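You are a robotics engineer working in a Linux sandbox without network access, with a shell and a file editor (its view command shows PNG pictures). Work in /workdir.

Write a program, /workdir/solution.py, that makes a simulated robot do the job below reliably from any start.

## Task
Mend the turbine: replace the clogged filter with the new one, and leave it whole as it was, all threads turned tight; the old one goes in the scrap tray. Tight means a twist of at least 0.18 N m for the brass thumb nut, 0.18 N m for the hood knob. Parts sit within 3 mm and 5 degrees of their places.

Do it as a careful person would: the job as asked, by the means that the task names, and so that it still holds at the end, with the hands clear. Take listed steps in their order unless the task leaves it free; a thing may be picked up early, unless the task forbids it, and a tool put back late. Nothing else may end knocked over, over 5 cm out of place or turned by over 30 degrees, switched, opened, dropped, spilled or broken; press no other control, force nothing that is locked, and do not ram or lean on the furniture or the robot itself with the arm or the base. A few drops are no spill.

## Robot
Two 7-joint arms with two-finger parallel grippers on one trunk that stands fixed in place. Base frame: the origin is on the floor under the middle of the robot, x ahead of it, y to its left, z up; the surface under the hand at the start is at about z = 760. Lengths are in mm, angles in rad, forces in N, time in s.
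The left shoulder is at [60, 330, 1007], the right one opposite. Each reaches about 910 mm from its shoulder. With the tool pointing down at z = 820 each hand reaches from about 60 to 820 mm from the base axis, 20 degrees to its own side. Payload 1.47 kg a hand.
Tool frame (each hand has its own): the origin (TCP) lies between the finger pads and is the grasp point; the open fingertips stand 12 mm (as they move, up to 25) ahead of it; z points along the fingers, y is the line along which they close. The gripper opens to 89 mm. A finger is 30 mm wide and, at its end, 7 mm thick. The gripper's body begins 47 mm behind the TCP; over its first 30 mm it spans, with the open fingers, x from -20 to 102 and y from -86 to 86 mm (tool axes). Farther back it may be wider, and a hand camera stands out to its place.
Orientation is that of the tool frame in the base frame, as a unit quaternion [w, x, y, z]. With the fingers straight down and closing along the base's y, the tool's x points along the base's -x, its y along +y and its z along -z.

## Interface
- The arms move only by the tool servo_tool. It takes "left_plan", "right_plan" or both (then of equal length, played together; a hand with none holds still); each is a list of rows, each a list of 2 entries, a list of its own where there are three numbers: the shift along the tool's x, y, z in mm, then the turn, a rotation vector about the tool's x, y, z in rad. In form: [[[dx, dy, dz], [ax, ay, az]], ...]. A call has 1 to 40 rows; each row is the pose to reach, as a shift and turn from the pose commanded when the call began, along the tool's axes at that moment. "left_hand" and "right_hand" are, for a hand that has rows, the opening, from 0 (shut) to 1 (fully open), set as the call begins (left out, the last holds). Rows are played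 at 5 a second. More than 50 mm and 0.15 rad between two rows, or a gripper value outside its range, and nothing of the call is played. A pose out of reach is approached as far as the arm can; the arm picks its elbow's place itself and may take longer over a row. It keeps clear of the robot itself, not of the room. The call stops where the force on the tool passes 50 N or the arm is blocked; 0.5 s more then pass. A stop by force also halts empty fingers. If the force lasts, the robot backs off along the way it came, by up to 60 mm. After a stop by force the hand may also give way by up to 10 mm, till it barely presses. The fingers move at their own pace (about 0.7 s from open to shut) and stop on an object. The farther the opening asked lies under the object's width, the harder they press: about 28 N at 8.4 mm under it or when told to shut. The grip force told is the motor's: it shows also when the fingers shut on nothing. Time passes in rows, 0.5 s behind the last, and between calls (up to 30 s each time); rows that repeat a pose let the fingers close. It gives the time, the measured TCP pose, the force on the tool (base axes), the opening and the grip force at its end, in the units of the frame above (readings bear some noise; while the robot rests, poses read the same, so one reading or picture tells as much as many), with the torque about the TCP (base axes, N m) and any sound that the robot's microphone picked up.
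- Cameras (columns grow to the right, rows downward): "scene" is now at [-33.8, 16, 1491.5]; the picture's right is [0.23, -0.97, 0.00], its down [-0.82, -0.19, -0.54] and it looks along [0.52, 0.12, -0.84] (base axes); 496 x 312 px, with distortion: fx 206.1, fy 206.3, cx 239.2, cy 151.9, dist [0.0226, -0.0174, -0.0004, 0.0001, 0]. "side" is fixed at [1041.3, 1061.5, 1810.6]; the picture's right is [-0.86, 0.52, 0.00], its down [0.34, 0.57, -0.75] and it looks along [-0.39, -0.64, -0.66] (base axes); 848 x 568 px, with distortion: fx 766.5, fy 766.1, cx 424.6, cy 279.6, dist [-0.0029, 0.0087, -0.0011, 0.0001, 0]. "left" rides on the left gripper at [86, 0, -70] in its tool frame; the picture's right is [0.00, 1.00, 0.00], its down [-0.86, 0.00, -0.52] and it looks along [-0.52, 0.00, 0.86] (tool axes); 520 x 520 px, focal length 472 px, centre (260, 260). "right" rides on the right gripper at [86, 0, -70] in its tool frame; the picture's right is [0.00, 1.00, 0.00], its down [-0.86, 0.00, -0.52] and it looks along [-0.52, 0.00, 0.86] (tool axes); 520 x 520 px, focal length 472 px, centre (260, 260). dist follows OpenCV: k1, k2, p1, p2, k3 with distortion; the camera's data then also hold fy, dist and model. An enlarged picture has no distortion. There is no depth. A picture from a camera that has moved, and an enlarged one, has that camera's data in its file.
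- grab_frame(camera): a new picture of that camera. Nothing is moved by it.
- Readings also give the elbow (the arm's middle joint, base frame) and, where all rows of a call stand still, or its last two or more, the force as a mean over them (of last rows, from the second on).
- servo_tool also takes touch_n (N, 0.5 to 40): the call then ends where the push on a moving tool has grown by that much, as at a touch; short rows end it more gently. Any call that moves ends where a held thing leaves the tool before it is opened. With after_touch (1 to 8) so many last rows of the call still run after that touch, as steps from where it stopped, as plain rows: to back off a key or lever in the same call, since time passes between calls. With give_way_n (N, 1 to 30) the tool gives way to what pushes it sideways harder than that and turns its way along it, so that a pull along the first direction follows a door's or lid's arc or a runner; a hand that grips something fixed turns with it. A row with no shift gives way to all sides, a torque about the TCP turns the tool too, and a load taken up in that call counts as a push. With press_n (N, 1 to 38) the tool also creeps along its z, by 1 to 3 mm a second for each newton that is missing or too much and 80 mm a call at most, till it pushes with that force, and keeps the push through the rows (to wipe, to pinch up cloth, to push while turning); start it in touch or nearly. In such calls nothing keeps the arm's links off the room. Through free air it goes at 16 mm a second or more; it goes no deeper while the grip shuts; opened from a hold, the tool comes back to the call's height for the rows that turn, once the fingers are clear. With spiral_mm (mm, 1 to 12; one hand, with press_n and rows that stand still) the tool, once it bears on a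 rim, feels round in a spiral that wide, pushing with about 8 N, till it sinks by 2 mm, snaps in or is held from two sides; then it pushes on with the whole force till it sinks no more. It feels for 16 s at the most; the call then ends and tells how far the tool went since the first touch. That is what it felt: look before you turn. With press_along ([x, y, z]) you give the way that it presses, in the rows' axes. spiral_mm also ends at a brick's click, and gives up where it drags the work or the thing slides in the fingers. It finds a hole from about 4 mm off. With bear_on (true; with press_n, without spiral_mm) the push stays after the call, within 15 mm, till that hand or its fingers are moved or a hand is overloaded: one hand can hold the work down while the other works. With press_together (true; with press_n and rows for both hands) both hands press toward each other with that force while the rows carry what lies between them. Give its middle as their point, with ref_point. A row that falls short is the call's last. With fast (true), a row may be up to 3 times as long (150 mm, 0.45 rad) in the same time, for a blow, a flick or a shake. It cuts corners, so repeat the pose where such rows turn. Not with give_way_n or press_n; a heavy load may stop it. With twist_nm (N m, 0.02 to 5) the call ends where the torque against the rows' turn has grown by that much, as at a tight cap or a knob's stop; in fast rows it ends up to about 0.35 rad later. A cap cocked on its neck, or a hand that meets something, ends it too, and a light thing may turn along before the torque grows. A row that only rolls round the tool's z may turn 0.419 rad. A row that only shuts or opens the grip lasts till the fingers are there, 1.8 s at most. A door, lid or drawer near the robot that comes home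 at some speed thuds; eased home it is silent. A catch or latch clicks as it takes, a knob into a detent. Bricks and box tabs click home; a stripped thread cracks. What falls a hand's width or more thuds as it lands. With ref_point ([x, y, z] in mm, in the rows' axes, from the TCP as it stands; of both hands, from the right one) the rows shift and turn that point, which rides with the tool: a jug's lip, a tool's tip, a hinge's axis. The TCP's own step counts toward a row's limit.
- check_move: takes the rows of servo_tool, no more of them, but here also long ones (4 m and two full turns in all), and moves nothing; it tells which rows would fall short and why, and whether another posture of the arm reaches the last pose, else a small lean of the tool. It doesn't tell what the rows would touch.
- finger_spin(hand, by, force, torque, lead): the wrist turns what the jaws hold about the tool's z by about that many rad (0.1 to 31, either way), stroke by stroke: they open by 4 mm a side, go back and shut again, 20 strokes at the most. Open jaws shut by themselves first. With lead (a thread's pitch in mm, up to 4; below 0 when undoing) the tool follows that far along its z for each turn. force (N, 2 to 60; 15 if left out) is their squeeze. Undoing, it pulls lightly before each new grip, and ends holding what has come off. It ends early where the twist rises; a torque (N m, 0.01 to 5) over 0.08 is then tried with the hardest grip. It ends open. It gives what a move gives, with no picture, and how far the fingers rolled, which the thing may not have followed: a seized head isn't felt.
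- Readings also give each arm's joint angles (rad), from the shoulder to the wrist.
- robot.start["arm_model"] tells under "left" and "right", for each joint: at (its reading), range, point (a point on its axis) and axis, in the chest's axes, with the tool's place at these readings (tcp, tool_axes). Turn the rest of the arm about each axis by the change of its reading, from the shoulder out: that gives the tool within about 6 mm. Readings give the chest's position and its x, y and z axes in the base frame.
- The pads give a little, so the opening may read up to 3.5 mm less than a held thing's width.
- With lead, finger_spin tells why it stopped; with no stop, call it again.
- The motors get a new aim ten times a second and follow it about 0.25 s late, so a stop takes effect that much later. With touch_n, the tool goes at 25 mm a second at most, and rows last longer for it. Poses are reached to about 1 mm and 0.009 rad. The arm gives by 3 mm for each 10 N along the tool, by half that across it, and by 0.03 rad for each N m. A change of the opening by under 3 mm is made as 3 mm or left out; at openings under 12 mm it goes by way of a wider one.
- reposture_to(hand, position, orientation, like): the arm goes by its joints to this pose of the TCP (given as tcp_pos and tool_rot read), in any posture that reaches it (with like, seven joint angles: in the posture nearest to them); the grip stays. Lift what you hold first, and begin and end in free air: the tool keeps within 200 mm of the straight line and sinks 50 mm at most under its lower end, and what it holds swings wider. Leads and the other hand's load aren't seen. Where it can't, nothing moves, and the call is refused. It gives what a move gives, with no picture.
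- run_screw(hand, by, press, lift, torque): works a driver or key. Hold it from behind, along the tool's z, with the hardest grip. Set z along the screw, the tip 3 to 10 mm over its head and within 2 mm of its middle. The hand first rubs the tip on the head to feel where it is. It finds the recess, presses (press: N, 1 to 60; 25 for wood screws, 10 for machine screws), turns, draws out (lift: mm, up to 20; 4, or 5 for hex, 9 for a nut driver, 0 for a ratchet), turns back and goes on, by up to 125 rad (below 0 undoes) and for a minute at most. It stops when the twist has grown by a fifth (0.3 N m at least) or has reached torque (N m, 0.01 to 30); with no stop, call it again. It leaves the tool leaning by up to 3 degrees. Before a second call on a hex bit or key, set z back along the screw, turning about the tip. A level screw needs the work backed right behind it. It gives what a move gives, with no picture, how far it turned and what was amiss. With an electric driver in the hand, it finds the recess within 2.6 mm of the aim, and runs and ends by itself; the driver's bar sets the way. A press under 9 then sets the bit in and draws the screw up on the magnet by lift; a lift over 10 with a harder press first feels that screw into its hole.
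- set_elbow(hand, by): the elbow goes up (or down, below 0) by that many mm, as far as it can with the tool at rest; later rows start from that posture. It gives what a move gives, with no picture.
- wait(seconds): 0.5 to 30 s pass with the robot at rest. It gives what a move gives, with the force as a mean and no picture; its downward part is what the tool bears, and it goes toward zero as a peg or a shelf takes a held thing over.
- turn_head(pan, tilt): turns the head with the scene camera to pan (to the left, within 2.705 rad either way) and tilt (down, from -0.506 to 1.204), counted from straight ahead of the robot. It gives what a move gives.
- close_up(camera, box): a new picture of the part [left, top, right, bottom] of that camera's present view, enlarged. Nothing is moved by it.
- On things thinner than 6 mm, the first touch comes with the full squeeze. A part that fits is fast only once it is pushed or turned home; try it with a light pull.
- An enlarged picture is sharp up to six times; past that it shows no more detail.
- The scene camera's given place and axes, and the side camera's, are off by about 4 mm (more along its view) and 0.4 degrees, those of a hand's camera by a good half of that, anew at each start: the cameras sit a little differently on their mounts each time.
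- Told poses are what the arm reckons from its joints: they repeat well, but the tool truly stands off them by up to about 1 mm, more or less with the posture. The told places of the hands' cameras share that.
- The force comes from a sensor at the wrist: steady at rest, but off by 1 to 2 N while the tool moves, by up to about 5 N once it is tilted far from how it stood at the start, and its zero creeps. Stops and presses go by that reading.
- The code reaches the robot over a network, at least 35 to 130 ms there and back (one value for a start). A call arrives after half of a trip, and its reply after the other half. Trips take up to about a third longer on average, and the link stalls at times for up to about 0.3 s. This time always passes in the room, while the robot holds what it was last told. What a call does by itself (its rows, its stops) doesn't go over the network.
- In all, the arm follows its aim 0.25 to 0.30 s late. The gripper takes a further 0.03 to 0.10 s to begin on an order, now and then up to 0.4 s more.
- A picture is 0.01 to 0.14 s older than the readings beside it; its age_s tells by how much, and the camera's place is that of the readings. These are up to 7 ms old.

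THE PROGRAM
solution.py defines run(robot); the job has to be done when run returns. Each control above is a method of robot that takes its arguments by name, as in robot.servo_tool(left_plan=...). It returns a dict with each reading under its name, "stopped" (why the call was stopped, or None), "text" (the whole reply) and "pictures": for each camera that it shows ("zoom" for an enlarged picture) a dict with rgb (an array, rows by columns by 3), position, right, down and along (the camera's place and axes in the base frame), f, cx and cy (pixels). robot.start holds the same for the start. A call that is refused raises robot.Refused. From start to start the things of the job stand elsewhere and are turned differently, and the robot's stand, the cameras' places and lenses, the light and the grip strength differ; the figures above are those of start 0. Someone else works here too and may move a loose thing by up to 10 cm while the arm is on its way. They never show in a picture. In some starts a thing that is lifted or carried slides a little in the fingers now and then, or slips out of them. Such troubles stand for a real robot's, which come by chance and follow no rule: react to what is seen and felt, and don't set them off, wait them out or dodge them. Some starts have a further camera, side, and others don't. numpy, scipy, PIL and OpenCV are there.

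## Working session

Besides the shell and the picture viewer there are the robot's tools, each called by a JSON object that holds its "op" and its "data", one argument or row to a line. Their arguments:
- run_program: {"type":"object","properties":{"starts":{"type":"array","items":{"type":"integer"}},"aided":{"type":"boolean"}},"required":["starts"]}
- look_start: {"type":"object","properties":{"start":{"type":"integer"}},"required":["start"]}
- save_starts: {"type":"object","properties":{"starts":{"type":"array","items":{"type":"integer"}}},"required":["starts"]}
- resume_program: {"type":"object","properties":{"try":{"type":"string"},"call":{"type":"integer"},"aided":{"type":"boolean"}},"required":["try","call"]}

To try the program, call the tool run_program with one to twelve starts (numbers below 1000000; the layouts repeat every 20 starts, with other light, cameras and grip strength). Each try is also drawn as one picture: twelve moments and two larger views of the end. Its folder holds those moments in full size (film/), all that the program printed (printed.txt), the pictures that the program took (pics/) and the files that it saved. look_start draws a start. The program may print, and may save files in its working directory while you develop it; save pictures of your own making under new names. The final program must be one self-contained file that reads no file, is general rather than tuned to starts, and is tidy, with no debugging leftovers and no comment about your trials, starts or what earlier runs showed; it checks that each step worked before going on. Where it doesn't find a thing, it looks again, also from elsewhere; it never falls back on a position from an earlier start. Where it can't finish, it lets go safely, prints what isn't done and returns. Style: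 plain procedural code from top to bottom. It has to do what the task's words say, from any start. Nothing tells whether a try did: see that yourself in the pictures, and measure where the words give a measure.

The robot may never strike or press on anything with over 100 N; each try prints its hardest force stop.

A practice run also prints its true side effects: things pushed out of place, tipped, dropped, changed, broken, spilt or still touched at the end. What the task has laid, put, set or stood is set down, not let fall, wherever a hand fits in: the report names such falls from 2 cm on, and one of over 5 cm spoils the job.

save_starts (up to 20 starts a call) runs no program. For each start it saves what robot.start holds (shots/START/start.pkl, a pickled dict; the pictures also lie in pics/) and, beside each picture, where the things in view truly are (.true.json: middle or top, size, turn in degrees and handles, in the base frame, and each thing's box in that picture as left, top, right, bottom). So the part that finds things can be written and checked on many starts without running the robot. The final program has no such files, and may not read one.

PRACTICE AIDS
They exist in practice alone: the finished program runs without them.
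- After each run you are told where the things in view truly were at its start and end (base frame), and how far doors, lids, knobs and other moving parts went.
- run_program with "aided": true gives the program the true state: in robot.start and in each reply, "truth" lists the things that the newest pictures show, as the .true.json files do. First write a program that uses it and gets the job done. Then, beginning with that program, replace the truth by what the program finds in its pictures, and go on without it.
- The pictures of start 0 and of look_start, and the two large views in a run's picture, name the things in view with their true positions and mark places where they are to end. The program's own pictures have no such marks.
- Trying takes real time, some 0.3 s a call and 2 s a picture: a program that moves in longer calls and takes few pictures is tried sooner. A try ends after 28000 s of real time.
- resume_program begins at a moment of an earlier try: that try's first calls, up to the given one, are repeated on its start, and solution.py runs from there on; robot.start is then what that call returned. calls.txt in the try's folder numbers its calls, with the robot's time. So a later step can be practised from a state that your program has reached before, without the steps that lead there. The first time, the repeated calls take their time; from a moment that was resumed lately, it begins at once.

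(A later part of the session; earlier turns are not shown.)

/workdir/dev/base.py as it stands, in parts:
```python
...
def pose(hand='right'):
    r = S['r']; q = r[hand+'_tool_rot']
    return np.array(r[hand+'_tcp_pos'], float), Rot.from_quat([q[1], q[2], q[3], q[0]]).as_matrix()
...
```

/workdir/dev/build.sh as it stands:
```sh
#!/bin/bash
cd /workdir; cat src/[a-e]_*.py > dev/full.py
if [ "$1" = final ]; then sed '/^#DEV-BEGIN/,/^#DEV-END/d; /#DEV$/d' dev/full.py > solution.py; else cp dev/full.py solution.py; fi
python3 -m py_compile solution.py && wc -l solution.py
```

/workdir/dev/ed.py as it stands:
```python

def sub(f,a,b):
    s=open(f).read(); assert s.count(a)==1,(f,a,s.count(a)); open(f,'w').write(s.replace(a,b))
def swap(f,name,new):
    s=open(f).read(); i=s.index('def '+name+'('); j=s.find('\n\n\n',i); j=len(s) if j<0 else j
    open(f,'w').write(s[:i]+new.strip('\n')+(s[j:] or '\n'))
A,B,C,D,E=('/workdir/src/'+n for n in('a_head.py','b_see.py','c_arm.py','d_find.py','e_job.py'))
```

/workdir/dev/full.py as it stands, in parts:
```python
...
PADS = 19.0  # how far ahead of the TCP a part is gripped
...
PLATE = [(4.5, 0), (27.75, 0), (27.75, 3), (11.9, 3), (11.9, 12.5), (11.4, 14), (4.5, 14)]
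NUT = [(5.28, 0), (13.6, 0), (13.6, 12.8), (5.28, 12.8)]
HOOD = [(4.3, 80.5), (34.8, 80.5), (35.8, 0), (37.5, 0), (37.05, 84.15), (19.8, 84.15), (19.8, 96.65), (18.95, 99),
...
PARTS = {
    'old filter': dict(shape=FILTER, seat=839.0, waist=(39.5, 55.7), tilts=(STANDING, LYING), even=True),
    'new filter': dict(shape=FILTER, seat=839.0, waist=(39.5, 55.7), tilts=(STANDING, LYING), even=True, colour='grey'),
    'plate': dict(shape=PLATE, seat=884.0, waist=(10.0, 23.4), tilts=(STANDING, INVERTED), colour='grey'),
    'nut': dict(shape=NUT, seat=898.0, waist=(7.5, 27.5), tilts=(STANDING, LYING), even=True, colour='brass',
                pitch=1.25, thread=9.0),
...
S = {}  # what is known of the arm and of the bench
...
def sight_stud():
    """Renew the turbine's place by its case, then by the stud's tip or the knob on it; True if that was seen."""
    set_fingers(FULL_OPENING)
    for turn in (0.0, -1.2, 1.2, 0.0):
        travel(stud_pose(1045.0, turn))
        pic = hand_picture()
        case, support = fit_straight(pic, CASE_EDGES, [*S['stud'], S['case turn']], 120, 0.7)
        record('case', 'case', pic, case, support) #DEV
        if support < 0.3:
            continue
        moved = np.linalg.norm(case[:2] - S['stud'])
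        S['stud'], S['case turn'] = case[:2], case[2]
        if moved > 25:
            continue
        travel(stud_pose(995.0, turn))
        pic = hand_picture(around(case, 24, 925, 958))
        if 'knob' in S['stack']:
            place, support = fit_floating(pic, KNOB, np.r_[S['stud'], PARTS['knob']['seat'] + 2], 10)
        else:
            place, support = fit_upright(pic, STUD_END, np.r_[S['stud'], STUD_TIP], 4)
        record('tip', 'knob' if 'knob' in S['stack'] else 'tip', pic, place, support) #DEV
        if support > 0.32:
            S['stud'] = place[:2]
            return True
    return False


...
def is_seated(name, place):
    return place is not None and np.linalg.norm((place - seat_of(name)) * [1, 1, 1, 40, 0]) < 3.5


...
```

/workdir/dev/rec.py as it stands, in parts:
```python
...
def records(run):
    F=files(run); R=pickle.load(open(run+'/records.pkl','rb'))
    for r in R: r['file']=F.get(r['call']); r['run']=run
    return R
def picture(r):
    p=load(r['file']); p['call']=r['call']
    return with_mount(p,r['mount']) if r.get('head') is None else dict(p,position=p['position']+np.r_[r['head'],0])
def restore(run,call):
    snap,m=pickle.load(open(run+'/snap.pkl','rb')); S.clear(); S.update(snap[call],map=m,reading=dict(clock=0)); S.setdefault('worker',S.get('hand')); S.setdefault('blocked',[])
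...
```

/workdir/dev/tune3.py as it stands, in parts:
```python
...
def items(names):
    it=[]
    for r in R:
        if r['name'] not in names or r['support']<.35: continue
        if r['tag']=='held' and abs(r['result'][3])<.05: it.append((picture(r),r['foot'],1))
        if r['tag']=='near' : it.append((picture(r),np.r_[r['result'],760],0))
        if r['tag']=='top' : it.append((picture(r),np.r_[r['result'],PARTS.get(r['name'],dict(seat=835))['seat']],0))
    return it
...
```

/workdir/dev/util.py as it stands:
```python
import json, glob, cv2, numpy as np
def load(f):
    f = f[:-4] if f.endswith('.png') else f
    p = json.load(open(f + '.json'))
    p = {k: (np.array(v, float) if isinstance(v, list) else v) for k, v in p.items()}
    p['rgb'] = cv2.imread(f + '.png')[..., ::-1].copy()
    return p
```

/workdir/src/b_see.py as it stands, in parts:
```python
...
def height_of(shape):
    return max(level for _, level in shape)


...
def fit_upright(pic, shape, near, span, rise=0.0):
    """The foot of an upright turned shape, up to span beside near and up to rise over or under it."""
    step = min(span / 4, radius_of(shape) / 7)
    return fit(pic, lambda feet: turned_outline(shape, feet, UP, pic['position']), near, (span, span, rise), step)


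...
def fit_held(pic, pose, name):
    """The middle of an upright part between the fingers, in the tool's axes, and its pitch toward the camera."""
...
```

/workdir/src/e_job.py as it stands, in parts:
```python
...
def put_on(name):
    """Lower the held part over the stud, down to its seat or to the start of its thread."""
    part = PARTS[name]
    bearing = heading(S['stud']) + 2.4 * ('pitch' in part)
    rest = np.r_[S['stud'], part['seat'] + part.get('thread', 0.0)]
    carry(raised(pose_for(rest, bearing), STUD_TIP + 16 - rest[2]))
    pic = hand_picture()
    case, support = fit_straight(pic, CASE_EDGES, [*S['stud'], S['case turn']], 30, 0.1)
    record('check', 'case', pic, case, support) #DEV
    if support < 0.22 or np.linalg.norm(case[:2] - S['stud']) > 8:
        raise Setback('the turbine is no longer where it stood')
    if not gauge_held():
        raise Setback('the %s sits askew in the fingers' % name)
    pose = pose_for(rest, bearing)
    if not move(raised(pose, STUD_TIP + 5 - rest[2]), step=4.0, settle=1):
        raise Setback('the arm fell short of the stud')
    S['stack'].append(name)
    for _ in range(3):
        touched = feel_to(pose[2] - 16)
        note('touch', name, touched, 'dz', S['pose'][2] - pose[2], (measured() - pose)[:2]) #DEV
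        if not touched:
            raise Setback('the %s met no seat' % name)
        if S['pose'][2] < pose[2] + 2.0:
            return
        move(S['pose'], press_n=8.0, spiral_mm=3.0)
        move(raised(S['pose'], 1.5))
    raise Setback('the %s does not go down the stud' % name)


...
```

View /workdir/v1.png

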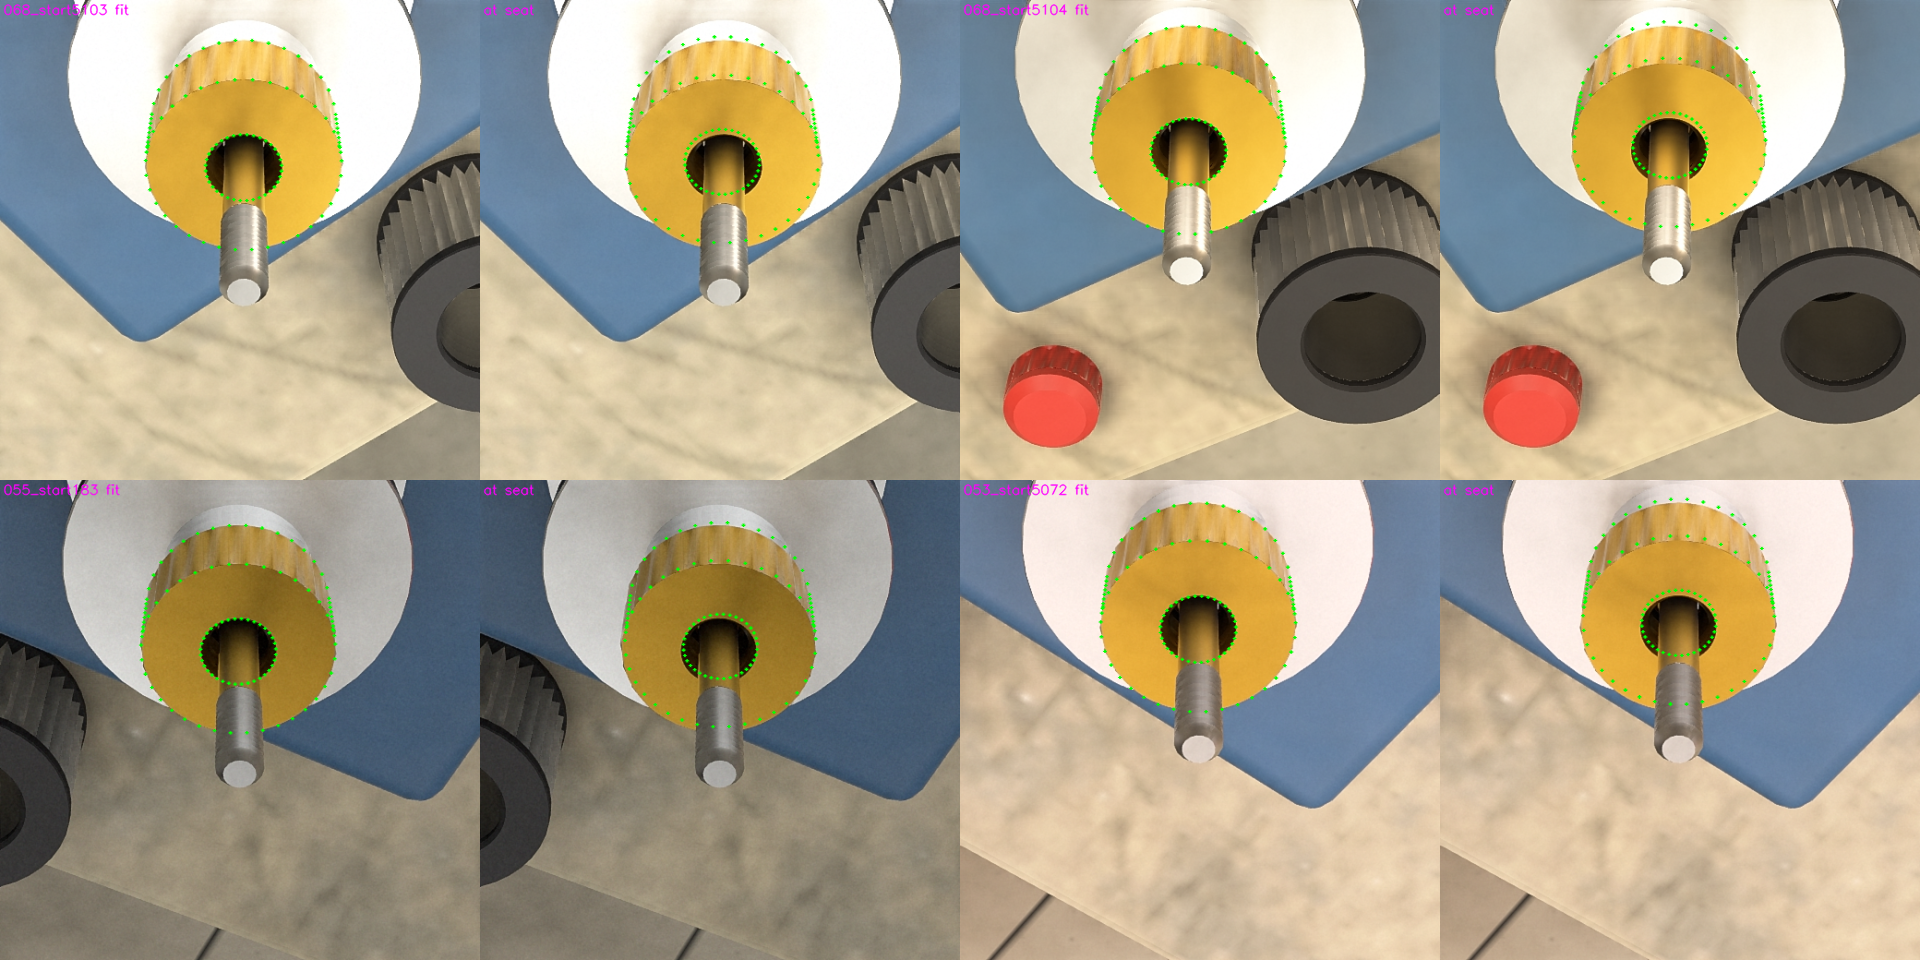

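```bash
cd /workdir; sed -n '/^def fit_held/,/^$/p' src/b_see.py; sed -n '/^def gauge_held/,$p' src/d_find.py;  cat > /tmp/nuts.py <<'EOF'
import sys; sys.path.insert(0,'/workdir/dev')
from rec import *
import multiprocessing as mp
full.note=lambda *a: None; full.record=lambda *a,**k: None
V={'now':NUT,'a':[(5.36,0),(13.8,0),(13.8,13),(5.36,13)],'b':[(5.3,0),(13.8,0),(13.8,13),(5.3,13)],'c':[(5.4,0),(13.85,0),(13.85,13),(5.4,13)]}
def job(run):
    out=[]
    for r in records(run):
        if r['name']!='nut' or r['support']<.4 or not r['file']: continue
        p=picture(r)
        if r['tag']=='top' and r['result'][2]<904:
            out.append(('top',[np.r_[f-np.r_[r['stud'],898],s] for f,s in (fit_upright(p,sh,np.r_[r['stud'],900],2.0,6) for sh in V.values())]))
        if r['tag']=='held' and abs(r['result'][3])<.05:
            restore(run,r['call']); g0=S['grip']; row=[]
            for sh in V.values():
                PARTS['nut']['shape']=sh
                nominal=np.array([0,0,PADS+7.5-height_of(sh)/2]); S['grip']=(nominal,0.0)
                g,s=fit_held(p,r['pose'],'nut'); row.append(np.r_[g[0]-nominal,s])
            PARTS['nut']['shape']=NUT
            out.append(('held',row))
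    return out
if __name__=='__main__':
    runs=[r for r in sorted(glob.glob('/workdir/runs/05[45]*')+glob.glob('/workdir/runs/068*')) if os.path.exists(r+'/records.pkl')]
    with mp.Pool() as pool: R=sum(pool.map(job,runs),[])
    for tag in('top','held'):
        a=np.array([x for t,x in R if t==tag])
        for k,n in enumerate(V): print(tag,n,len(a),'median',np.median(a[:,k],0),'sd',a[:,k].std(0),'norm90/max',np.percentile(np.linalg.norm(a[:,k,:3],axis=1),[90,100]))
EOF
python3 /tmp/nuts.py
```

```text
def fit_held(pic, pose, name):
    """The middle of an upright part between the fingers, in the tool's axes, and its pitch toward the camera."""
    shape, axes = PARTS[name]['shape'], attitude(pose)
    height = height_of(shape)
    top = np.array([S['grip'][0][0], 0, S['grip'][0][2] - height / 2])
    ray = (top - CAMERA) / np.linalg.norm(top - CAMERA)
    basis = np.array([[ray[2], 0, -ray[0]], [0, 1, 0], ray])

def gauge_held():
    """See how the held part sits in the fingers; False if it is not nearly upright in them."""
    name, pose = S['held'], measured()
    if abs(S['grip'][1]) > 0.5:
        return False
    shape = PARTS[name]['shape']
    x, y, z = held_place(pose)[:3]
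    pic = hand_picture(around((x, y), radius_of(shape) + 8, z - height_of(shape) / 2 - 6, z + height_of(shape) / 2 + 3))
    grip, support = fit_held(pic, pose, name)
    if support > 0.3:
        S['grip'] = grip
    return support > 0.3 and abs(grip[1]) < 0.2
top now 79 median [0.62 0.   2.44 0.67] sd [0.44 0.64 0.76 0.02] norm90/max [3.74 4.39]
top a 79 median [-0.38 -0.06 -0.12  0.67] sd [0.45 0.41 0.74 0.02] norm90/max [1.48 2.22]
top b 79 median [-0.31  0.    0.12  0.66] sd [0.46 0.4  0.8  0.02] norm90/max [1.57 1.94]
top c 79 median [-0.62 -0.25 -0.56  0.67] sd [0.46 0.51 0.76 0.02] norm90/max [1.94 2.84]
held now 71 median [ 0.73  0.07 -0.38  0.74] sd [1.29 0.73 1.58 0.04] norm90/max [3.24 5.9 ]
held a 71 median [-0.6   0.05  1.03  0.75] sd [1.31 0.73 1.61 0.04] norm90/max [3.91 7.3 ]
held b 71 median [-0.51  0.05  0.99  0.73] sd [1.31 0.73 1.61 0.05] norm90/max [3.79 7.22]
held c 71 median [-0.82  0.05  1.3   0.75] sd [1.31 0.73 1.63 0.04] norm90/max [4.27 7.64]
```

```bash
cd /workdir; sed -i "s/^V=.*/V={'now':NUT,'d':[(5.33,0),(13.72,0),(13.72,13),(5.33,13)],'e':[(5.3,0),(13.75,0),(13.75,13),(5.3,13)],'f':[(5.3,0),(13.72,0),(13.72,13.3),(5.3,13.3)]}/; s#/workdir/runs/05\[45\]\*#/workdir/runs/05[3-5]*#" /tmp/nuts.py; python3 /tmp/nuts.py
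```

```text
top now 103 median [0.62 0.25 2.19 0.67] sd [0.41 0.59 0.74 0.02] norm90/max [3.46 4.39]
top d 103 median [-0.06 -0.06  0.69  0.67] sd [0.41 0.33 0.76 0.02] norm90/max [1.67 2.68]
top e 103 median [-0.12 -0.06  0.5   0.67] sd [0.41 0.33 0.75 0.02] norm90/max [1.49 2.53]
top f 103 median [-0.12 -0.06  0.19  0.67] sd [0.42 0.33 0.78 0.02] norm90/max [1.43 2.49]
held now 95 median [ 0.67  0.03 -0.37  0.74] sd [1.28 0.79 1.69 0.04] norm90/max [3.35 6.73]
held d 95 median [-0.16  0.05  0.61  0.75] sd [1.32 0.79 1.72 0.04] norm90/max [3.47 8.12]
held e 95 median [-0.29  0.05  0.76  0.74] sd [1.31 0.79 1.73 0.05] norm90/max [3.51 8.27]
held f 95 median [-0.53  0.03  1.23  0.74] sd [1.3  0.79 1.71 0.05] norm90/max [4.05 8.64]
```

```bash
cd /workdir/dev; python3 - <<'EOF'
from ed import *
sub(A,"NUT = [(5.28, 0), (13.6, 0), (13.6, 12.8), (5.28, 12.8)]","NUT = [(5.33, 0), (13.72, 0), (13.72, 13), (5.33, 13)]")
sub(D,"* [1, 1, 1, 40, 0]) < 3.5","* [0.7, 0.7, 1, 46, 0]) < 4")
EOF
cd /workdir; cat > /tmp/marg.py <<'EOF'
import glob,pickle,numpy as np,re,collections
np.set_printoptions(suppress=True,precision=2,linewidth=200)
sup=collections.defaultdict(list); dz=collections.defaultdict(list); surv=[]; wid=collections.defaultdict(list)
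for run in sorted(glob.glob('runs/0[4-6]*')):
    if int(run[5:8])<48: continue
    try: R=pickle.load(open(run+'/records.pkl','rb'))
    except Exception: continue
    T=open(run+'/log.txt').read()
    if 'INJECTED' in T: continue
    for r in R:
        if r['tag'] not in('watch','other','scan','askew'): sup[r['tag'],r['name']].append((round(float(r['support']),2),run[5:].replace('start',''),r['call']))
    for m in re.finditer(r'touch (.*) (True|False) dz (\S+)',T): dz['touch',m[1]].append((float(m[3]),run[5:].replace('start','')))
    for m in re.finditer(r'set down (\D*) \[.* dz (\S+)',T): dz['set',m[1]].append((float(m[2]),run[5:].replace('start','')))
    for m in re.finditer(r'survey \[.*?\] (\S+) \S+ tray \[.*?\] (\S+) leaflet \[.*?\] (\S+) filter \[.*?\] (\S+)',T): surv.append([float(x) for x in m.groups()])
for k,v in sorted(sup.items()):
    v.sort(); print(k,len(v),'med',v[len(v)//2][0],*v[:4])
for k,v in sorted(dz.items()):
    v.sort(); print(k,len(v),'med',v[len(v)//2][0],'low',*v[:2],'high',*v[-5:])
print('survey',np.sort(np.array(surv),0)[[0,1,2,len(surv)//2]].T)
EOF
python3 /tmp/marg.py
```

```text
('calib', 'knob') 525 med 0.71 (0.46, '053_5017', 33) (0.5, '053_5017', 19) (0.6, '053_5031', 19) (0.6, '055_183', 19)
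('case', 'case') 768 med 0.7 (0.41, '048_142', 13) (0.44, '053_5045', 13) (0.44, '055_192', 13) (0.45, '054_5045', 13)
('check', 'case') 297 med 0.52 (0.42, '055_193', 274) (0.42, '068_5111', 377) (0.43, '048_141', 276) (0.43, '053_5062', 266)
('far', 'hood') 72 med 0.67 (0.53, '048_140', 249) (0.6, '053_5045', 262) (0.61, '048_140', 231) (0.63, '048_157', 244)
('far', 'knob') 61 med 0.75 (0.65, '064_5080', 513) (0.67, '053_5018', 258) (0.68, '048_135', 258) (0.69, '048_124', 253)
('far', 'new filter') 60 med 0.75 (0.65, '053_5079', 156) (0.69, '053_5031', 148) (0.69, '053_5046', 166) (0.71, '068_5107', 186)
('far', 'nut') 65 med 0.79 (0.66, '048_141', 233) (0.66, '054_163', 229) (0.69, '053_5045', 229) (0.73, '055_185', 112)
('far', 'old filter') 22 med 0.75 (0.54, '068_5127', 198) (0.62, '068_5127', 204) (0.62, '068_5127', 223) (0.62, '068_5127', 242)
('far', 'plate') 66 med 0.53 (0.36, '048_141', 206) (0.39, '055_185', 204) (0.43, '054_161', 199) (0.44, '054_163', 196)
('held', 'hood') 127 med 0.57 (0.15, '068_5111', 334) (0.19, '062_210', 421) (0.48, '068_5123', 327) (0.49, '053_5031', 71)
('held', 'knob') 115 med 0.68 (0.59, '053_5017', 53) (0.61, '053_5017', 271) (0.62, '054_167', 54) (0.62, '068_5123', 425)
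('held', 'new filter') 59 med 0.63 (0.51, '055_193', 181) (0.54, '053_5018', 160) (0.57, '053_5031', 158) (0.58, '048_124', 156)
('held', 'nut') 119 med 0.74 (0.63, '053_5017', 96) (0.63, '054_170', 240) (0.64, '068_5123', 103) (0.65, '053_5046', 229)
('held', 'old filter') 70 med 0.65 (0.4, '068_5103', 244) (0.57, '068_5123', 185) (0.58, '068_5151', 186) (0.6, '055_183', 152)
('held', 'plate') 114 med 0.61 (0.53, '048_160', 115) (0.53, '053_5018', 185) (0.55, '054_164', 245) (0.55, '068_5104', 128)
('near', 'hood') 72 med 0.61 (0.48, '068_5111', 131) (0.49, '068_5123', 132) (0.5, '068_5123', 320) (0.55, '053_5017', 238)
('near', 'knob') 61 med 0.67 (0.54, '064_5080', 515) (0.6, '068_5123', 417) (0.61, '055_183', 313) (0.63, '053_153', 256)
('near', 'new filter') 60 med 0.71 (0.13, '053_5079', 153) (0.51, '054_166', 169) (0.59, '053_5025', 150) (0.59, '068_5103', 265)
('near', 'nut') 65 med 0.75 (0.0, '054_163', 226) (0.58, '054_166', 236) (0.59, '068_5103', 348) (0.66, '048_133', 215)
('near', 'old filter') 24 med 0.56 (0.14, '068_5111', 198) (0.28, '068_5111', 194) (0.28, '068_5111', 196) (0.45, '068_5123', 195)
('near', 'plate') 66 med 0.69 (0.22, '054_170', 198) (0.59, '048_124', 173) (0.61, '048_140', 119) (0.62, '048_140', 176)
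('scrapped', 'old filter') 116 med 0.75 (0.6, '068_5111', 217) (0.61, '068_5123', 209) (0.66, '068_5114', 177) (0.66, '068_5131', 212)
('tip', 'knob') 176 med 0.68 (0.63, '055_183', 38) (0.64, '053_5017', 15) (0.64, '068_5107', 15) (0.65, '053_153', 15)
('tip', 'tip') 592 med 0.51 (0.05, '060_210', 83) (0.05, '060_210', 95) (0.06, '061_210', 404) (0.06, '061_210', 458)
('top', 'hood') 125 med 0.55 (0.04, '061_210', 437) (0.05, '061_210', 410) (0.05, '061_210', 464) (0.06, '061_210', 491)
('top', 'knob') 117 med 0.68 (0.64, '053_153', 40) (0.64, '053_5031', 40) (0.64, '055_183', 341) (0.64, '055_193', 321)
('top', 'new filter') 59 med 0.7 (0.67, '053_5031', 170) (0.67, '055_183', 192) (0.68, '048_135', 172) (0.68, '053_5018', 172)
('top', 'nut') 128 med 0.67 (0.61, '068_5103', 530) (0.63, '054_178', 260) (0.64, '048_140', 228) (0.64, '048_160', 233)
('top', 'old filter') 62 med 0.69 (0.65, '055_183', 138) (0.66, '048_160', 126) (0.66, '053_5017', 126) (0.66, '055_184', 139)
('top', 'plate') 123 med 0.58 (0.51, '048_140', 106) (0.51, '048_157', 106) (0.51, '053_5018', 110) (0.51, '054_175', 219)
('tray', 'tray') 58 med 0.49 (0.45, '053_5031', 133) (0.46, '048_136', 135) (0.46, '054_167', 165) (0.46, '055_183', 150)
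('set', 'hood') 70 med -0.04 low (-2.02, '068_5131') (-0.97, '068_5151') high (0.5, '068_5123') (0.51, '053_5003') (2.6, '068_5123') (3.18, '068_5123') (3.46, '068_5111')
('set', 'knob') 58 med 0.2 low (-1.0, '064_5080') (-0.67, '048_142') high (0.64, '053_5031') (0.65, '068_5118') (0.72, '055_198') (0.81, '053_5072') (0.91, '068_5103')
('set', 'nut') 56 med 0.78 low (-0.2, '048_142') (-0.03, '048_160') high (1.45, '053_5025') (1.49, '068_5103') (1.77, '068_5111') (2.31, '054_166') (3.77, '053_5018')
('set', 'old filter') 70 med -0.25 low (-2.9, '068_5131') (-2.03, '068_5114') high (1.12, '068_5103') (1.27, '068_5117') (1.88, '054_166') (2.75, '068_5123') (3.1, '068_5111')
('set', 'plate') 56 med -0.53 low (-1.79, '053_5025') (-1.48, '055_198') high (0.15, '053_5017') (0.15, '068_5117') (0.45, '054_167') (0.5, '068_5103') (1.45, '054_166')
('touch', 'hood') 60 med -0.1 low (-0.93, '053_5003') (-0.83, '054_164') high (0.5, '048_157') (0.64, '055_183') (22.85, '053_5005') (23.17, '053_5003') (23.85, '055_188')
('touch', 'knob') 58 med -0.03 low (-0.63, '053_5079') (-0.56, '054_169') high (0.38, '055_188') (0.46, '068_5114') (0.49, '068_5118') (0.88, '068_5104') (1.58, '054_166')
('touch', 'new filter') 61 med -0.15 low (-1.46, '053_5025') (-0.82, '048_157') high (1.48, '054_166') (1.79, '053_5046') (2.18, '054_166') (2.28, '054_166') (2.64, '068_5103')
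('touch', 'nut') 67 med 0.17 low (-0.69, '055_191') (-0.68, '055_193') high (2.04, '068_5103') (2.08, '068_5103') (2.18, '068_5103') (2.28, '068_5103') (2.53, '068_5103')
('touch', 'plate') 82 med -0.46 low (-1.43, '055_196') (-1.36, '048_160') high (17.74, '068_5111') (17.74, '068_5123') (17.8, '068_5117') (17.95, '055_198') (18.17, '053_5045')
survey [[0.57 0.59 0.59 0.63]
 [0.67 0.7  0.71 0.74]
 [0.55 0.57 0.59 0.7 ]
 [0.66 0.67 0.67 0.72]]
```

```bash
cd /workdir; grep -E "touch .* dz" runs/0[3-6]*/log.txt | awk -F'dz ' '{split($2,a," "); if (a[1]>1.7) print}' | sed 's#runs/##; s#/log.txt:# #' | awk '{for(i=1;i<=NF;i++) if($i=="dz") print $5,$6,$(i+1),$1,$2}' | sort -k1,1 -k3,3n | awk '{printf "%s %s %s (%s %s); ", $1,($2=="True"?"":$2),$3,$4,$5} END{print ""}' | fold -w 220; python3 - <<'EOF'
import glob,pickle
v=[]
for run in sorted(glob.glob('/workdir/runs/0[4-6]*')):
    if int(run[14:17])<48 or 'start210' in run: continue
    try: R=pickle.load(open(run+'/records.pkl','rb'))
    except Exception: continue
    if 'INJECTED' in open(run+'/log.txt').read(): continue
    v+=[(round(float(r['support']),2),run[14:],r['call']) for r in R if r['tag']=='tip' and r['name']=='tip']
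print(sorted(v)[:14])
EOF
python3 dev/rec.py 400 4 068_start5111:194,196,198,334 068_start5123:195,132,320 068_start5103:244
```

```text
hood  4.06 (033_start43 #479); hood  4.36 (033_start43 #473); hood  4.56 (033_start43 #476); hood  6.01 (044_start119 #263); hood  18.25 (065_start5082 #344); hood  22.85 (053_start5005 #241); hood  23.04 (040_start104 #
275); hood  23.17 (053_start5003 #264); hood  23.5 (039_start97 #305); hood  23.85 (055_start188 #280); hood  23.96 (063_start5091 #379); hood  24.24 (063_start5083 #382); hood  25.3 (065_start5098 #355); new filter 1.76
 (044_start114 #177); new filter 1.79 (053_start5046 #179); new filter 2.18 (054_start166 #180); new filter 2.28 (054_start166 #183); new filter 2.64 (068_start5103 #300); nut  1.72 (054_start166 #247); nut  1.72 (068_st
art5103 #544); nut  1.73 (068_start5103 #463); nut  2.04 (068_start5103 #358); nut  2.08 (068_start5103 #517); nut  2.18 (068_start5103 #511); nut  2.28 (068_start5103 #514); nut  2.53 (068_start5103 #597); plate  10.12 
(039_start93 #203); plate  10.12 (053_start5017 #187); plate  11.31 (054_start166 #216); plate  13.02 (039_start97 #224); plate  13.7 (039_start96 #248); plate  13.75 (048_start133 #198); plate  16.54 (065_start5100 #235
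); plate  16.7 (065_start5082 #243); plate  16.77 (040_start110 #193); plate  16.8 (063_start5081 #257); plate  16.84 (040_start104 #183); plate  16.97 (063_start5086 #252); plate  16.98 (063_start5082 #228); plate  16.9
9 (068_start5124 #212); plate  17.03 (040_start106 #184); plate  17.04 (036_start78 #243); plate  17.04 (044_start121 #183); plate  17.05 (044_start116 #184); plate  17.08 (037_start92 #211); plate  17.11 (048_start141 #
218); plate  17.14 (048_start160 #187); plate  17.15 (037_start98 #211); plate  17.17 (068_start5104 #212); plate  17.28 (037_start97 #216); plate  17.28 (055_start193 #212); plate  17.32 (054_start5045 #210); plate  17.
33 (048_start138 #187); plate  17.34 (036_start71 #214); plate  17.34 (039_start92 #326); plate  17.35 (036_start75 #250); plate  17.41 (034_start43 #329); plate  17.46 (063_start5088 #274); plate  17.47 (065_start5098 #
254); plate  17.48 (036_start67 #252); plate  17.48 (044_start114 #202); plate  17.5 (053_start5003 #185); plate  17.51 (039_start98 #251); plate  17.51 (044_start115 #193); plate  17.53 (036_start63 #215); plate  17.56 
(053_start5046 #203); plate  17.56 (063_start5083 #255); plate  17.57 (055_start196 #231); plate  17.6 (054_start178 #211); plate  17.63 (054_start175 #207); plate  17.63 (068_start5131 #267); plate  17.71 (048_start136 
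#187); plate  17.73 (054_start164 #247); plate  17.73 (055_start188 #211); plate  17.74 (068_start5111 #272); plate  17.74 (068_start5123 #264); plate  17.79 (040_start100 #201); plate  17.8 (068_start5117 #250); plate  
17.81 (040_start107 #183); plate  17.95 (055_start198 #208); plate  18.01 (036_start68 #236); plate  18.11 (035_start43 #184); plate  18.17 (053_start5045 #200); plate  18.32 (037_start80 #222); plate  19.11 (063_start50
91 #281); 
[(0.38, '048_start160', 62), (0.39, '068_start5151', 133), (0.4, '048_start160', 256), (0.42, '048_start160', 231), (0.42, '068_start5114', 239), (0.42, '068_start5117', 84), (0.43, '053_start5062', 193), (0.43, '068_start5107', 178), (0.44, '048_start133', 62), (0.44, '048_start160', 105), (0.44, '048_start160', 124), (0.44, '048_start160', 145), (0.44, '053_start5045', 210), (0.44, '053_start5045', 226)]
```

View /workdir/v1.png

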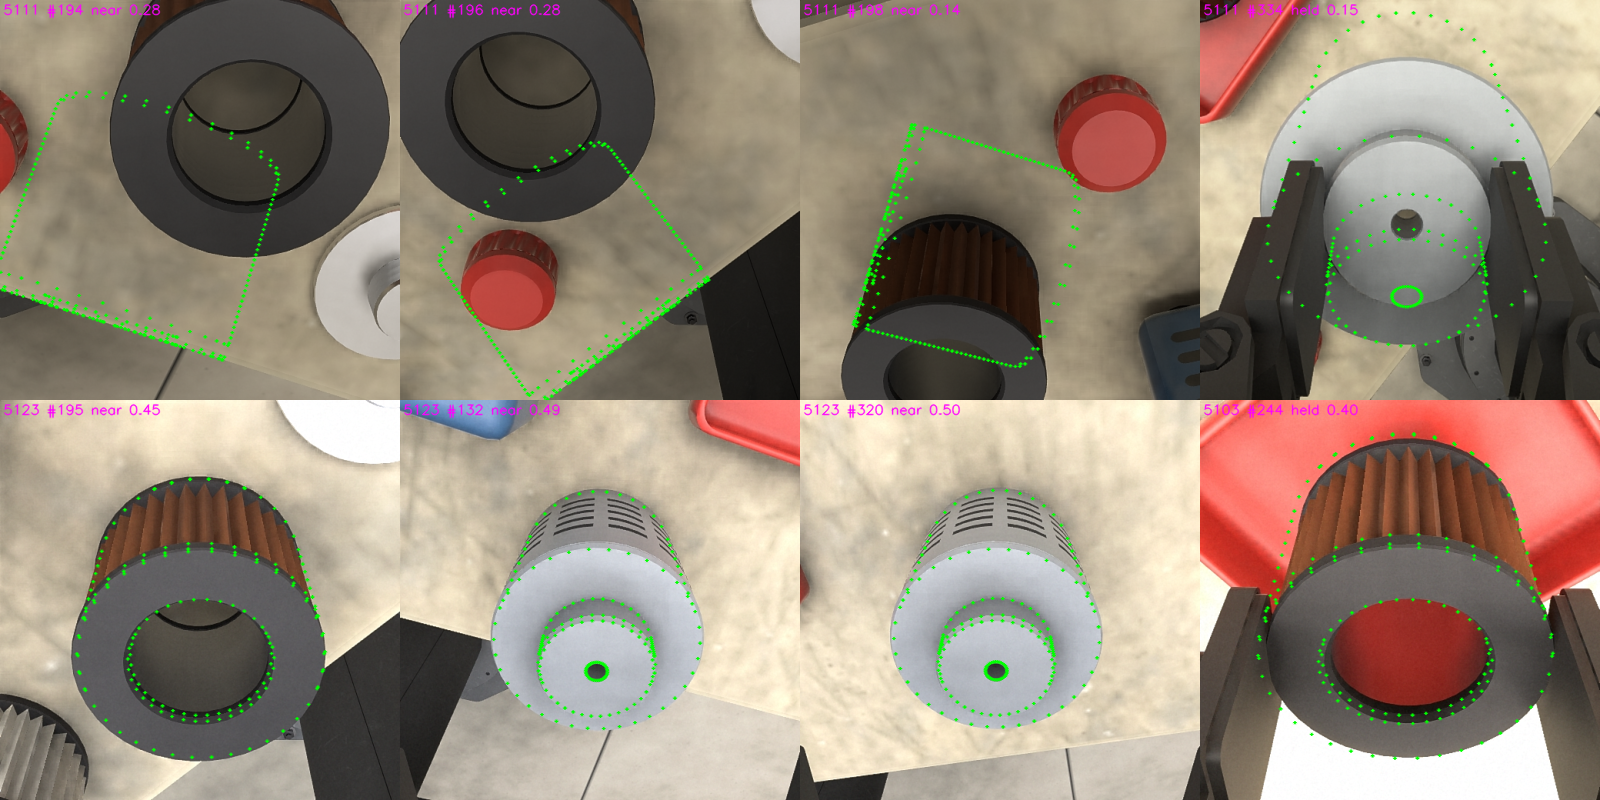

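```bash
cd /workdir; python3 - <<'EOF'
import glob,pickle
v=[];w=[]
for run in sorted(glob.glob('/workdir/runs/0[4-6]*')):
    try: R=pickle.load(open(run+'/records.pkl','rb'))
    except Exception: continue
    v+=[(round(float(r['support']),2),run[14:].replace('start',''),r['call']) for r in R if r['tag']=='tip' and r['name']=='tip' and r['support']<.4]
    w+=[(round(float(r['support']),2),r['name'],run[14:].replace('start',''),r['call']) for r in R if r['tag']=='near' and .3<r['support']<.52]
print(sorted(v)); print(sorted(w))
EOF
grep -h "mount" runs/05[3-5]*/log.txt runs/068*/log.txt | cut -c1-90 | awk 'NR%3==0' | head -30; grep -h mount runs/054_start166/log.txt runs/068_start5103/log.txt runs/053_start5025/log.txt
```

```text
[(0.04, '063_5085', 83), (0.05, '060_210', 83), (0.05, '060_210', 95), (0.05, '063_5080', 83), (0.05, '063_5080', 95), (0.05, '063_5087', 432), (0.05, '063_5091', 360), (0.06, '061_210', 404), (0.06, '061_210', 458), (0.06, '061_210', 485), (0.06, '061_210', 512), (0.06, '063_5081', 340), (0.06, '063_5085', 95), (0.06, '063_5091', 356), (0.06, '065_5082', 90), (0.07, '061_210', 400), (0.07, '061_210', 481), (0.07, '061_210', 535), (0.07, '061_210', 539), (0.07, '062_210', 400), (0.07, '062_210', 404), (0.07, '063_5083', 353), (0.07, '063_5083', 365), (0.07, '063_5091', 364), (0.07, '065_5080', 83), (0.07, '065_5080', 95), (0.07, '065_5082', 319), (0.07, '065_5098', 326), (0.07, '065_5098', 338), (0.07, '065_5100', 341), (0.07, '065_5100', 345), (0.08, '060_210', 87), (0.08, '060_210', 91), (0.08, '061_210', 427), (0.08, '061_210', 431), (0.08, '061_210', 450), (0.08, '061_210', 454), (0.08, '061_210', 508), (0.08, '061_210', 531), (0.08, '063_5080', 91), (0.08, '063_5082', 308), (0.08, '063_5082', 327), (0.08, '063_5082', 346), (0.08, '063_5082',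 365), (0.08, '063_5082', 384), (0.08, '063_5087', 424), (0.08, '063_5087', 428), (0.08, '063_5087', 436), (0.08, '063_5091', 352), (0.08, '065_5080', 91), (0.08, '065_5082', 323), (0.08, '065_5098', 334), (0.09, '061_210', 408), (0.09, '061_210', 423), (0.09, '061_210', 462), (0.09, '061_210', 477), (0.09, '061_210', 489), (0.09, '061_210', 504), (0.09, '061_210', 516), (0.09, '061_210', 543), (0.09, '062_210', 408), (0.09, '063_5081', 332), (0.09, '063_5082', 304), (0.09, '063_5082', 312), (0.09, '063_5082', 319), (0.09, '063_5082', 323), (0.09, '063_5082', 338), (0.09, '063_5082', 342), (0.09, '063_5082', 350), (0.09, '063_5082', 361), (0.09, '063_5082', 388), (0.09, '063_5083', 361), (0.09, '063_5085', 91), (0.09, '065_5082', 82), (0.09, '065_5082', 86), (0.09, '065_5082', 94), (0.09, '065_5082', 327), (0.09, '065_5100', 337), (0.09, '065_5100', 349), (0.1, '061_210', 396), (0.1, '061_210', 435), (0.1, '062_210', 396), (0.1, '063_5081', 336), (0.1, '063_5081', 344), (0.1, '063_5082', 300), (0.1, '063_5082', 331), (0.1, '063_5082', 357), (0.1, '063_5082', 369), (0.1, '063_5082', 376), (0.1, '063_5082', 380), (0.1, '063_5085', 87), (0.1, '065_5082', 315), (0.11, '063_5083', 357), (0.11, '065_5098', 330), (0.14, '065_5080', 87), (0.21, '063_5080', 87), (0.36, '063_5081', 63), (0.38, '048_160', 62), (0.39, '063_5081', 82), (0.39, '063_5081', 395), (0.39, '068_5151', 133), (0.4, '048_160', 256)]
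[(0.3, 'knob', '063_5089', 474), (0.3, 'knob', '065_5092', 404), (0.3, 'knob', '065_5096', 146), (0.3, 'plate', '065_5084', 265), (0.31, 'knob', '063_5087', 111), (0.31, 'knob', '063_5089', 496), (0.31, 'knob', '063_5089', 505), (0.31, 'knob', '063_5089', 577), (0.31, 'knob', '063_5089', 581), (0.31, 'knob', '065_5093', 179), (0.31, 'knob', '065_5093', 212), (0.31, 'knob', '065_5093', 237), (0.31, 'knob', '065_5096', 130), (0.31, 'knob', '065_5096', 201), (0.31, 'knob', '065_5096', 206), (0.32, 'knob', '063_5089', 472), (0.32, 'knob', '063_5089', 483), (0.32, 'knob', '063_5089', 490), (0.32, 'knob', '063_5089', 519), (0.32, 'knob', '063_5089', 524), (0.32, 'knob', '063_5089', 536), (0.32, 'knob', '063_5089', 547), (0.32, 'knob', '065_5093', 128), (0.32, 'knob', '065_5093', 140), (0.32, 'knob', '065_5093', 181), (0.32, 'knob', '065_5093', 183), (0.32, 'knob', '065_5093', 224), (0.32, 'knob', '065_5096', 182), (0.33, 'knob', '063_5087', 101), (0.33, 'knob', '063_5089', 455), (0.33, 'knob', '063_5089', 468), (0.33, 'knob', '063_5089', 470), (0.33, 'knob', '063_5089', 485), (0.33, 'knob', '063_5089', 522), (0.33, 'knob', '063_5089', 565), (0.33, 'knob', '063_5089', 588), (0.33, 'knob', '065_5093', 185), (0.33, 'knob', '065_5093', 216), (0.33, 'knob', '065_5093', 228), (0.33, 'knob', '065_5093', 235), (0.33, 'knob', '065_5096', 126), (0.33, 'knob', '065_5096', 128), (0.33, 'knob', '065_5096', 135), (0.33, 'knob', '065_5096', 153), (0.33, 'knob', '065_5096', 184), (0.34, 'knob', '063_5089', 479), (0.34, 'knob', '063_5089', 481), (0.34, 'knob', '063_5089', 501), (0.34, 'knob', '063_5089', 526), (0.34, 'knob', '063_5089', 534), (0.34, 'knob', '063_5089', 545), (0.34, 'knob', '065_5092', 400), (0.34, 'knob', '065_5093', 124), (0.34, 'knob', '065_5093', 126), (0.34, 'knob', '065_5093',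 136), (0.34, 'knob', '065_5093', 138), (0.34, 'knob', '065_5093', 226), (0.34, 'knob', '065_5096', 139), (0.34, 'knob', '065_5096', 149), (0.34, 'knob', '065_5096', 151), (0.34, 'knob', '065_5096', 197), (0.35, 'knob', '063_5089', 507), (0.35, 'knob', '063_5089', 543), (0.35, 'knob', '063_5089', 567), (0.35, 'knob', '065_5093', 162), (0.35, 'knob', '065_5093', 214), (0.35, 'knob', '065_5093', 233), (0.35, 'knob', '065_5096', 199), (0.36, 'knob', '063_5087', 90), (0.36, 'knob', '063_5087', 97), (0.36, 'knob', '063_5087', 114), (0.36, 'knob', '063_5089', 492), (0.36, 'knob', '063_5089', 503), (0.36, 'knob', '063_5089', 532), (0.36, 'knob', '063_5089', 570), (0.36, 'knob', '063_5089', 590), (0.36, 'knob', '063_5089', 593), (0.37, 'knob', '063_5087', 99), (0.37, 'knob', '065_5093', 202), (0.37, 'knob', '065_5093', 221), (0.37, 'plate', '065_5084', 249), (0.38, 'knob', '063_5087', 103), (0.38, 'knob', '065_5093', 121), (0.38, 'knob', '065_5093', 209), (0.39, 'knob', '063_5089', 596), (0.39, 'knob', '065_5093', 133), (0.39, 'plate', '065_5084', 261), (0.4, 'knob', '065_5093', 145), (0.4, 'knob', '065_5093', 147), (0.4, 'plate', '065_5084', 247), (0.41, 'knob', '063_5087', 116), (0.42, 'knob', '065_5092', 409), (0.42, 'plate', '065_5084', 243), (0.45, 'old filter', '068_5123', 195), (0.45, 'plate', '065_5084', 263), (0.46, 'knob', '065_5096', 141), (0.47, 'knob', '063_5089', 572), (0.47, 'knob', '065_5092', 411), (0.47, 'knob', '065_5092', 417), (0.47, 'old filter', '068_5127', 181), (0.47, 'old filter', '068_5127', 225), (0.47, 'old filter', '068_5127', 244), (0.48, 'hood', '068_5111', 131), (0.48, 'old filter', '068_5111', 203), (0.48, 'old filter', '068_5127', 206), (0.49, 'hood', '068_5123', 132), (0.5, 'hood', '068_5123', 320), (0.5, 'old filter', '068_5131', 198), (0.51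, 'new filter', '054_166', 169)]
#33 52s mount [-0.49  0.05 -1.66] [ 0.13  2.03 -2.45] stud [473.44 -28.99] res [-1.65 -0.6
#33 53s mount [-1.   -0.72  2.53] [ 6.89 -1.22  0.29] stud [475.23 -31.35] res [-0.28 -0.0
#33 53s mount [-1.96  0.24  2.19] [-0.36  3.26 -7.67] stud [476.11 -30.33] res [ 0.53 -0.6
#33 53s mount [-1.    0.59  2.39] [-2.57  0.66  0.56] stud [523.85  70.84] res [-0.45 -0.3
#33 54s mount [ 0.17  0.77 -1.15] [ 3.54 -1.71  3.16] stud [576.19 -81.17] res [-0.42  0.5
#33 55s mount [-0.29 -2.68  0.73] [-1.57 -0.65  0.56] stud [525.73 -78.38] res [-0.03 -0.9
#33 53s mount [-0.81 -0.43  4.1 ] [-3.63  4.63 -2.39] stud [524.38 -28.97] res [ 0.13  0.0
#33 52s mount [ 0.25  0.24 -4.34] [ 2.79 -1.53 -0.84] stud [474.18 -30.81] res [ 0.16  0.2
#33 53s mount [-2.62 -2.81  3.26] [-2.39 -4.23 -0.25] stud [575.98  71.22] res [ 0.33  0.8
#33 52s mount [-1.12 -1.51  0.96] [-1.62  2.25  0.8 ] stud [575.52 -32.28] res [ 0.12 -0.0
#33 53s mount [-0.34 -1.51 -1.05] [-2.46 -2.28  4.71] stud [624.89 -28.8 ] res [ 0.55  0.4
#33 55s mount [ 0.36 -1.46  2.85] [-1.13 -1.19  6.77] stud [525.13  72.19] res [-1.18 -1.1
#33 56s mount [-0.64 -2.02  0.22] [ 0.52  7.74 -0.35] stud [524.95 -79.2 ] res [-0.16  0.2
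#33 55s mount [ 0.81 -3.03 -2.79] [-2.33  1.    0.14] stud [525.2  -30.56] res [ 1.35 -0.3
#33 56s mount [ 0.97 -0.58 -3.34] [3.73 0.13 0.2 ] stud [574.73  69.02] res [-1.   -0.18  
#33 55s mount [ 0.94 -1.16  2.15] [ 0.64 -0.84  1.03] stud [574.97 -30.21] res [ 0.06 -1.0
#33 52s mount [-1.96  0.78 -0.97] [-2.59 -1.08  0.85] stud [474.09 -30.02] res [ 1.11  1.32  0.38 -2.66  0.38  0.22  0.6   0.68  0.14 -0.52 -0.08 -0.02  1.82 -0.97  0.19  1.26 -0.3   0.37 -0.98  0.26 -0.11 -0.17 -0.64  0.87 -0.9  -0.39  0.02]
#27 48s mount [ 0.64 -1.76 -0.  ] [-1.6  -1.41  2.01] stud [574.3 -79.6] res [ 0.67  0.2  -0.06 -0.48 -0.91  0.09 -0.05  0.14  0.37 -0.01  0.09  0.54  0.4  -0.39  0.07 -0.45  0.69 -0.53]
#33 53s mount [-1.   -0.72  2.53] [ 6.89 -1.22  0.29] stud [475.23 -31.35] res [-0.28 -0.05  0.42  0.56  0.1   0.11 -0.28  0.46  0.53 -0.09  0.11  0.64  0.28  0.43  0.11 -0.09 -1.22  0.19  0.15 -0.51  0.23 -0.25 -0.51  0.25  0.05  0.98 -0.2 ]
```

```bash
cd /workdir/dev; python3 - <<'EOF'
from ed import *
sub(E,"if S['pose'][2] < pose[2] + 2.0:","if S['pose'][2] < pose[2] + 3.0:")
sub(D,"if support > 0.32:","if support > 0.28:")
EOF
./build.sh
```

```text
1505 solution.py
```

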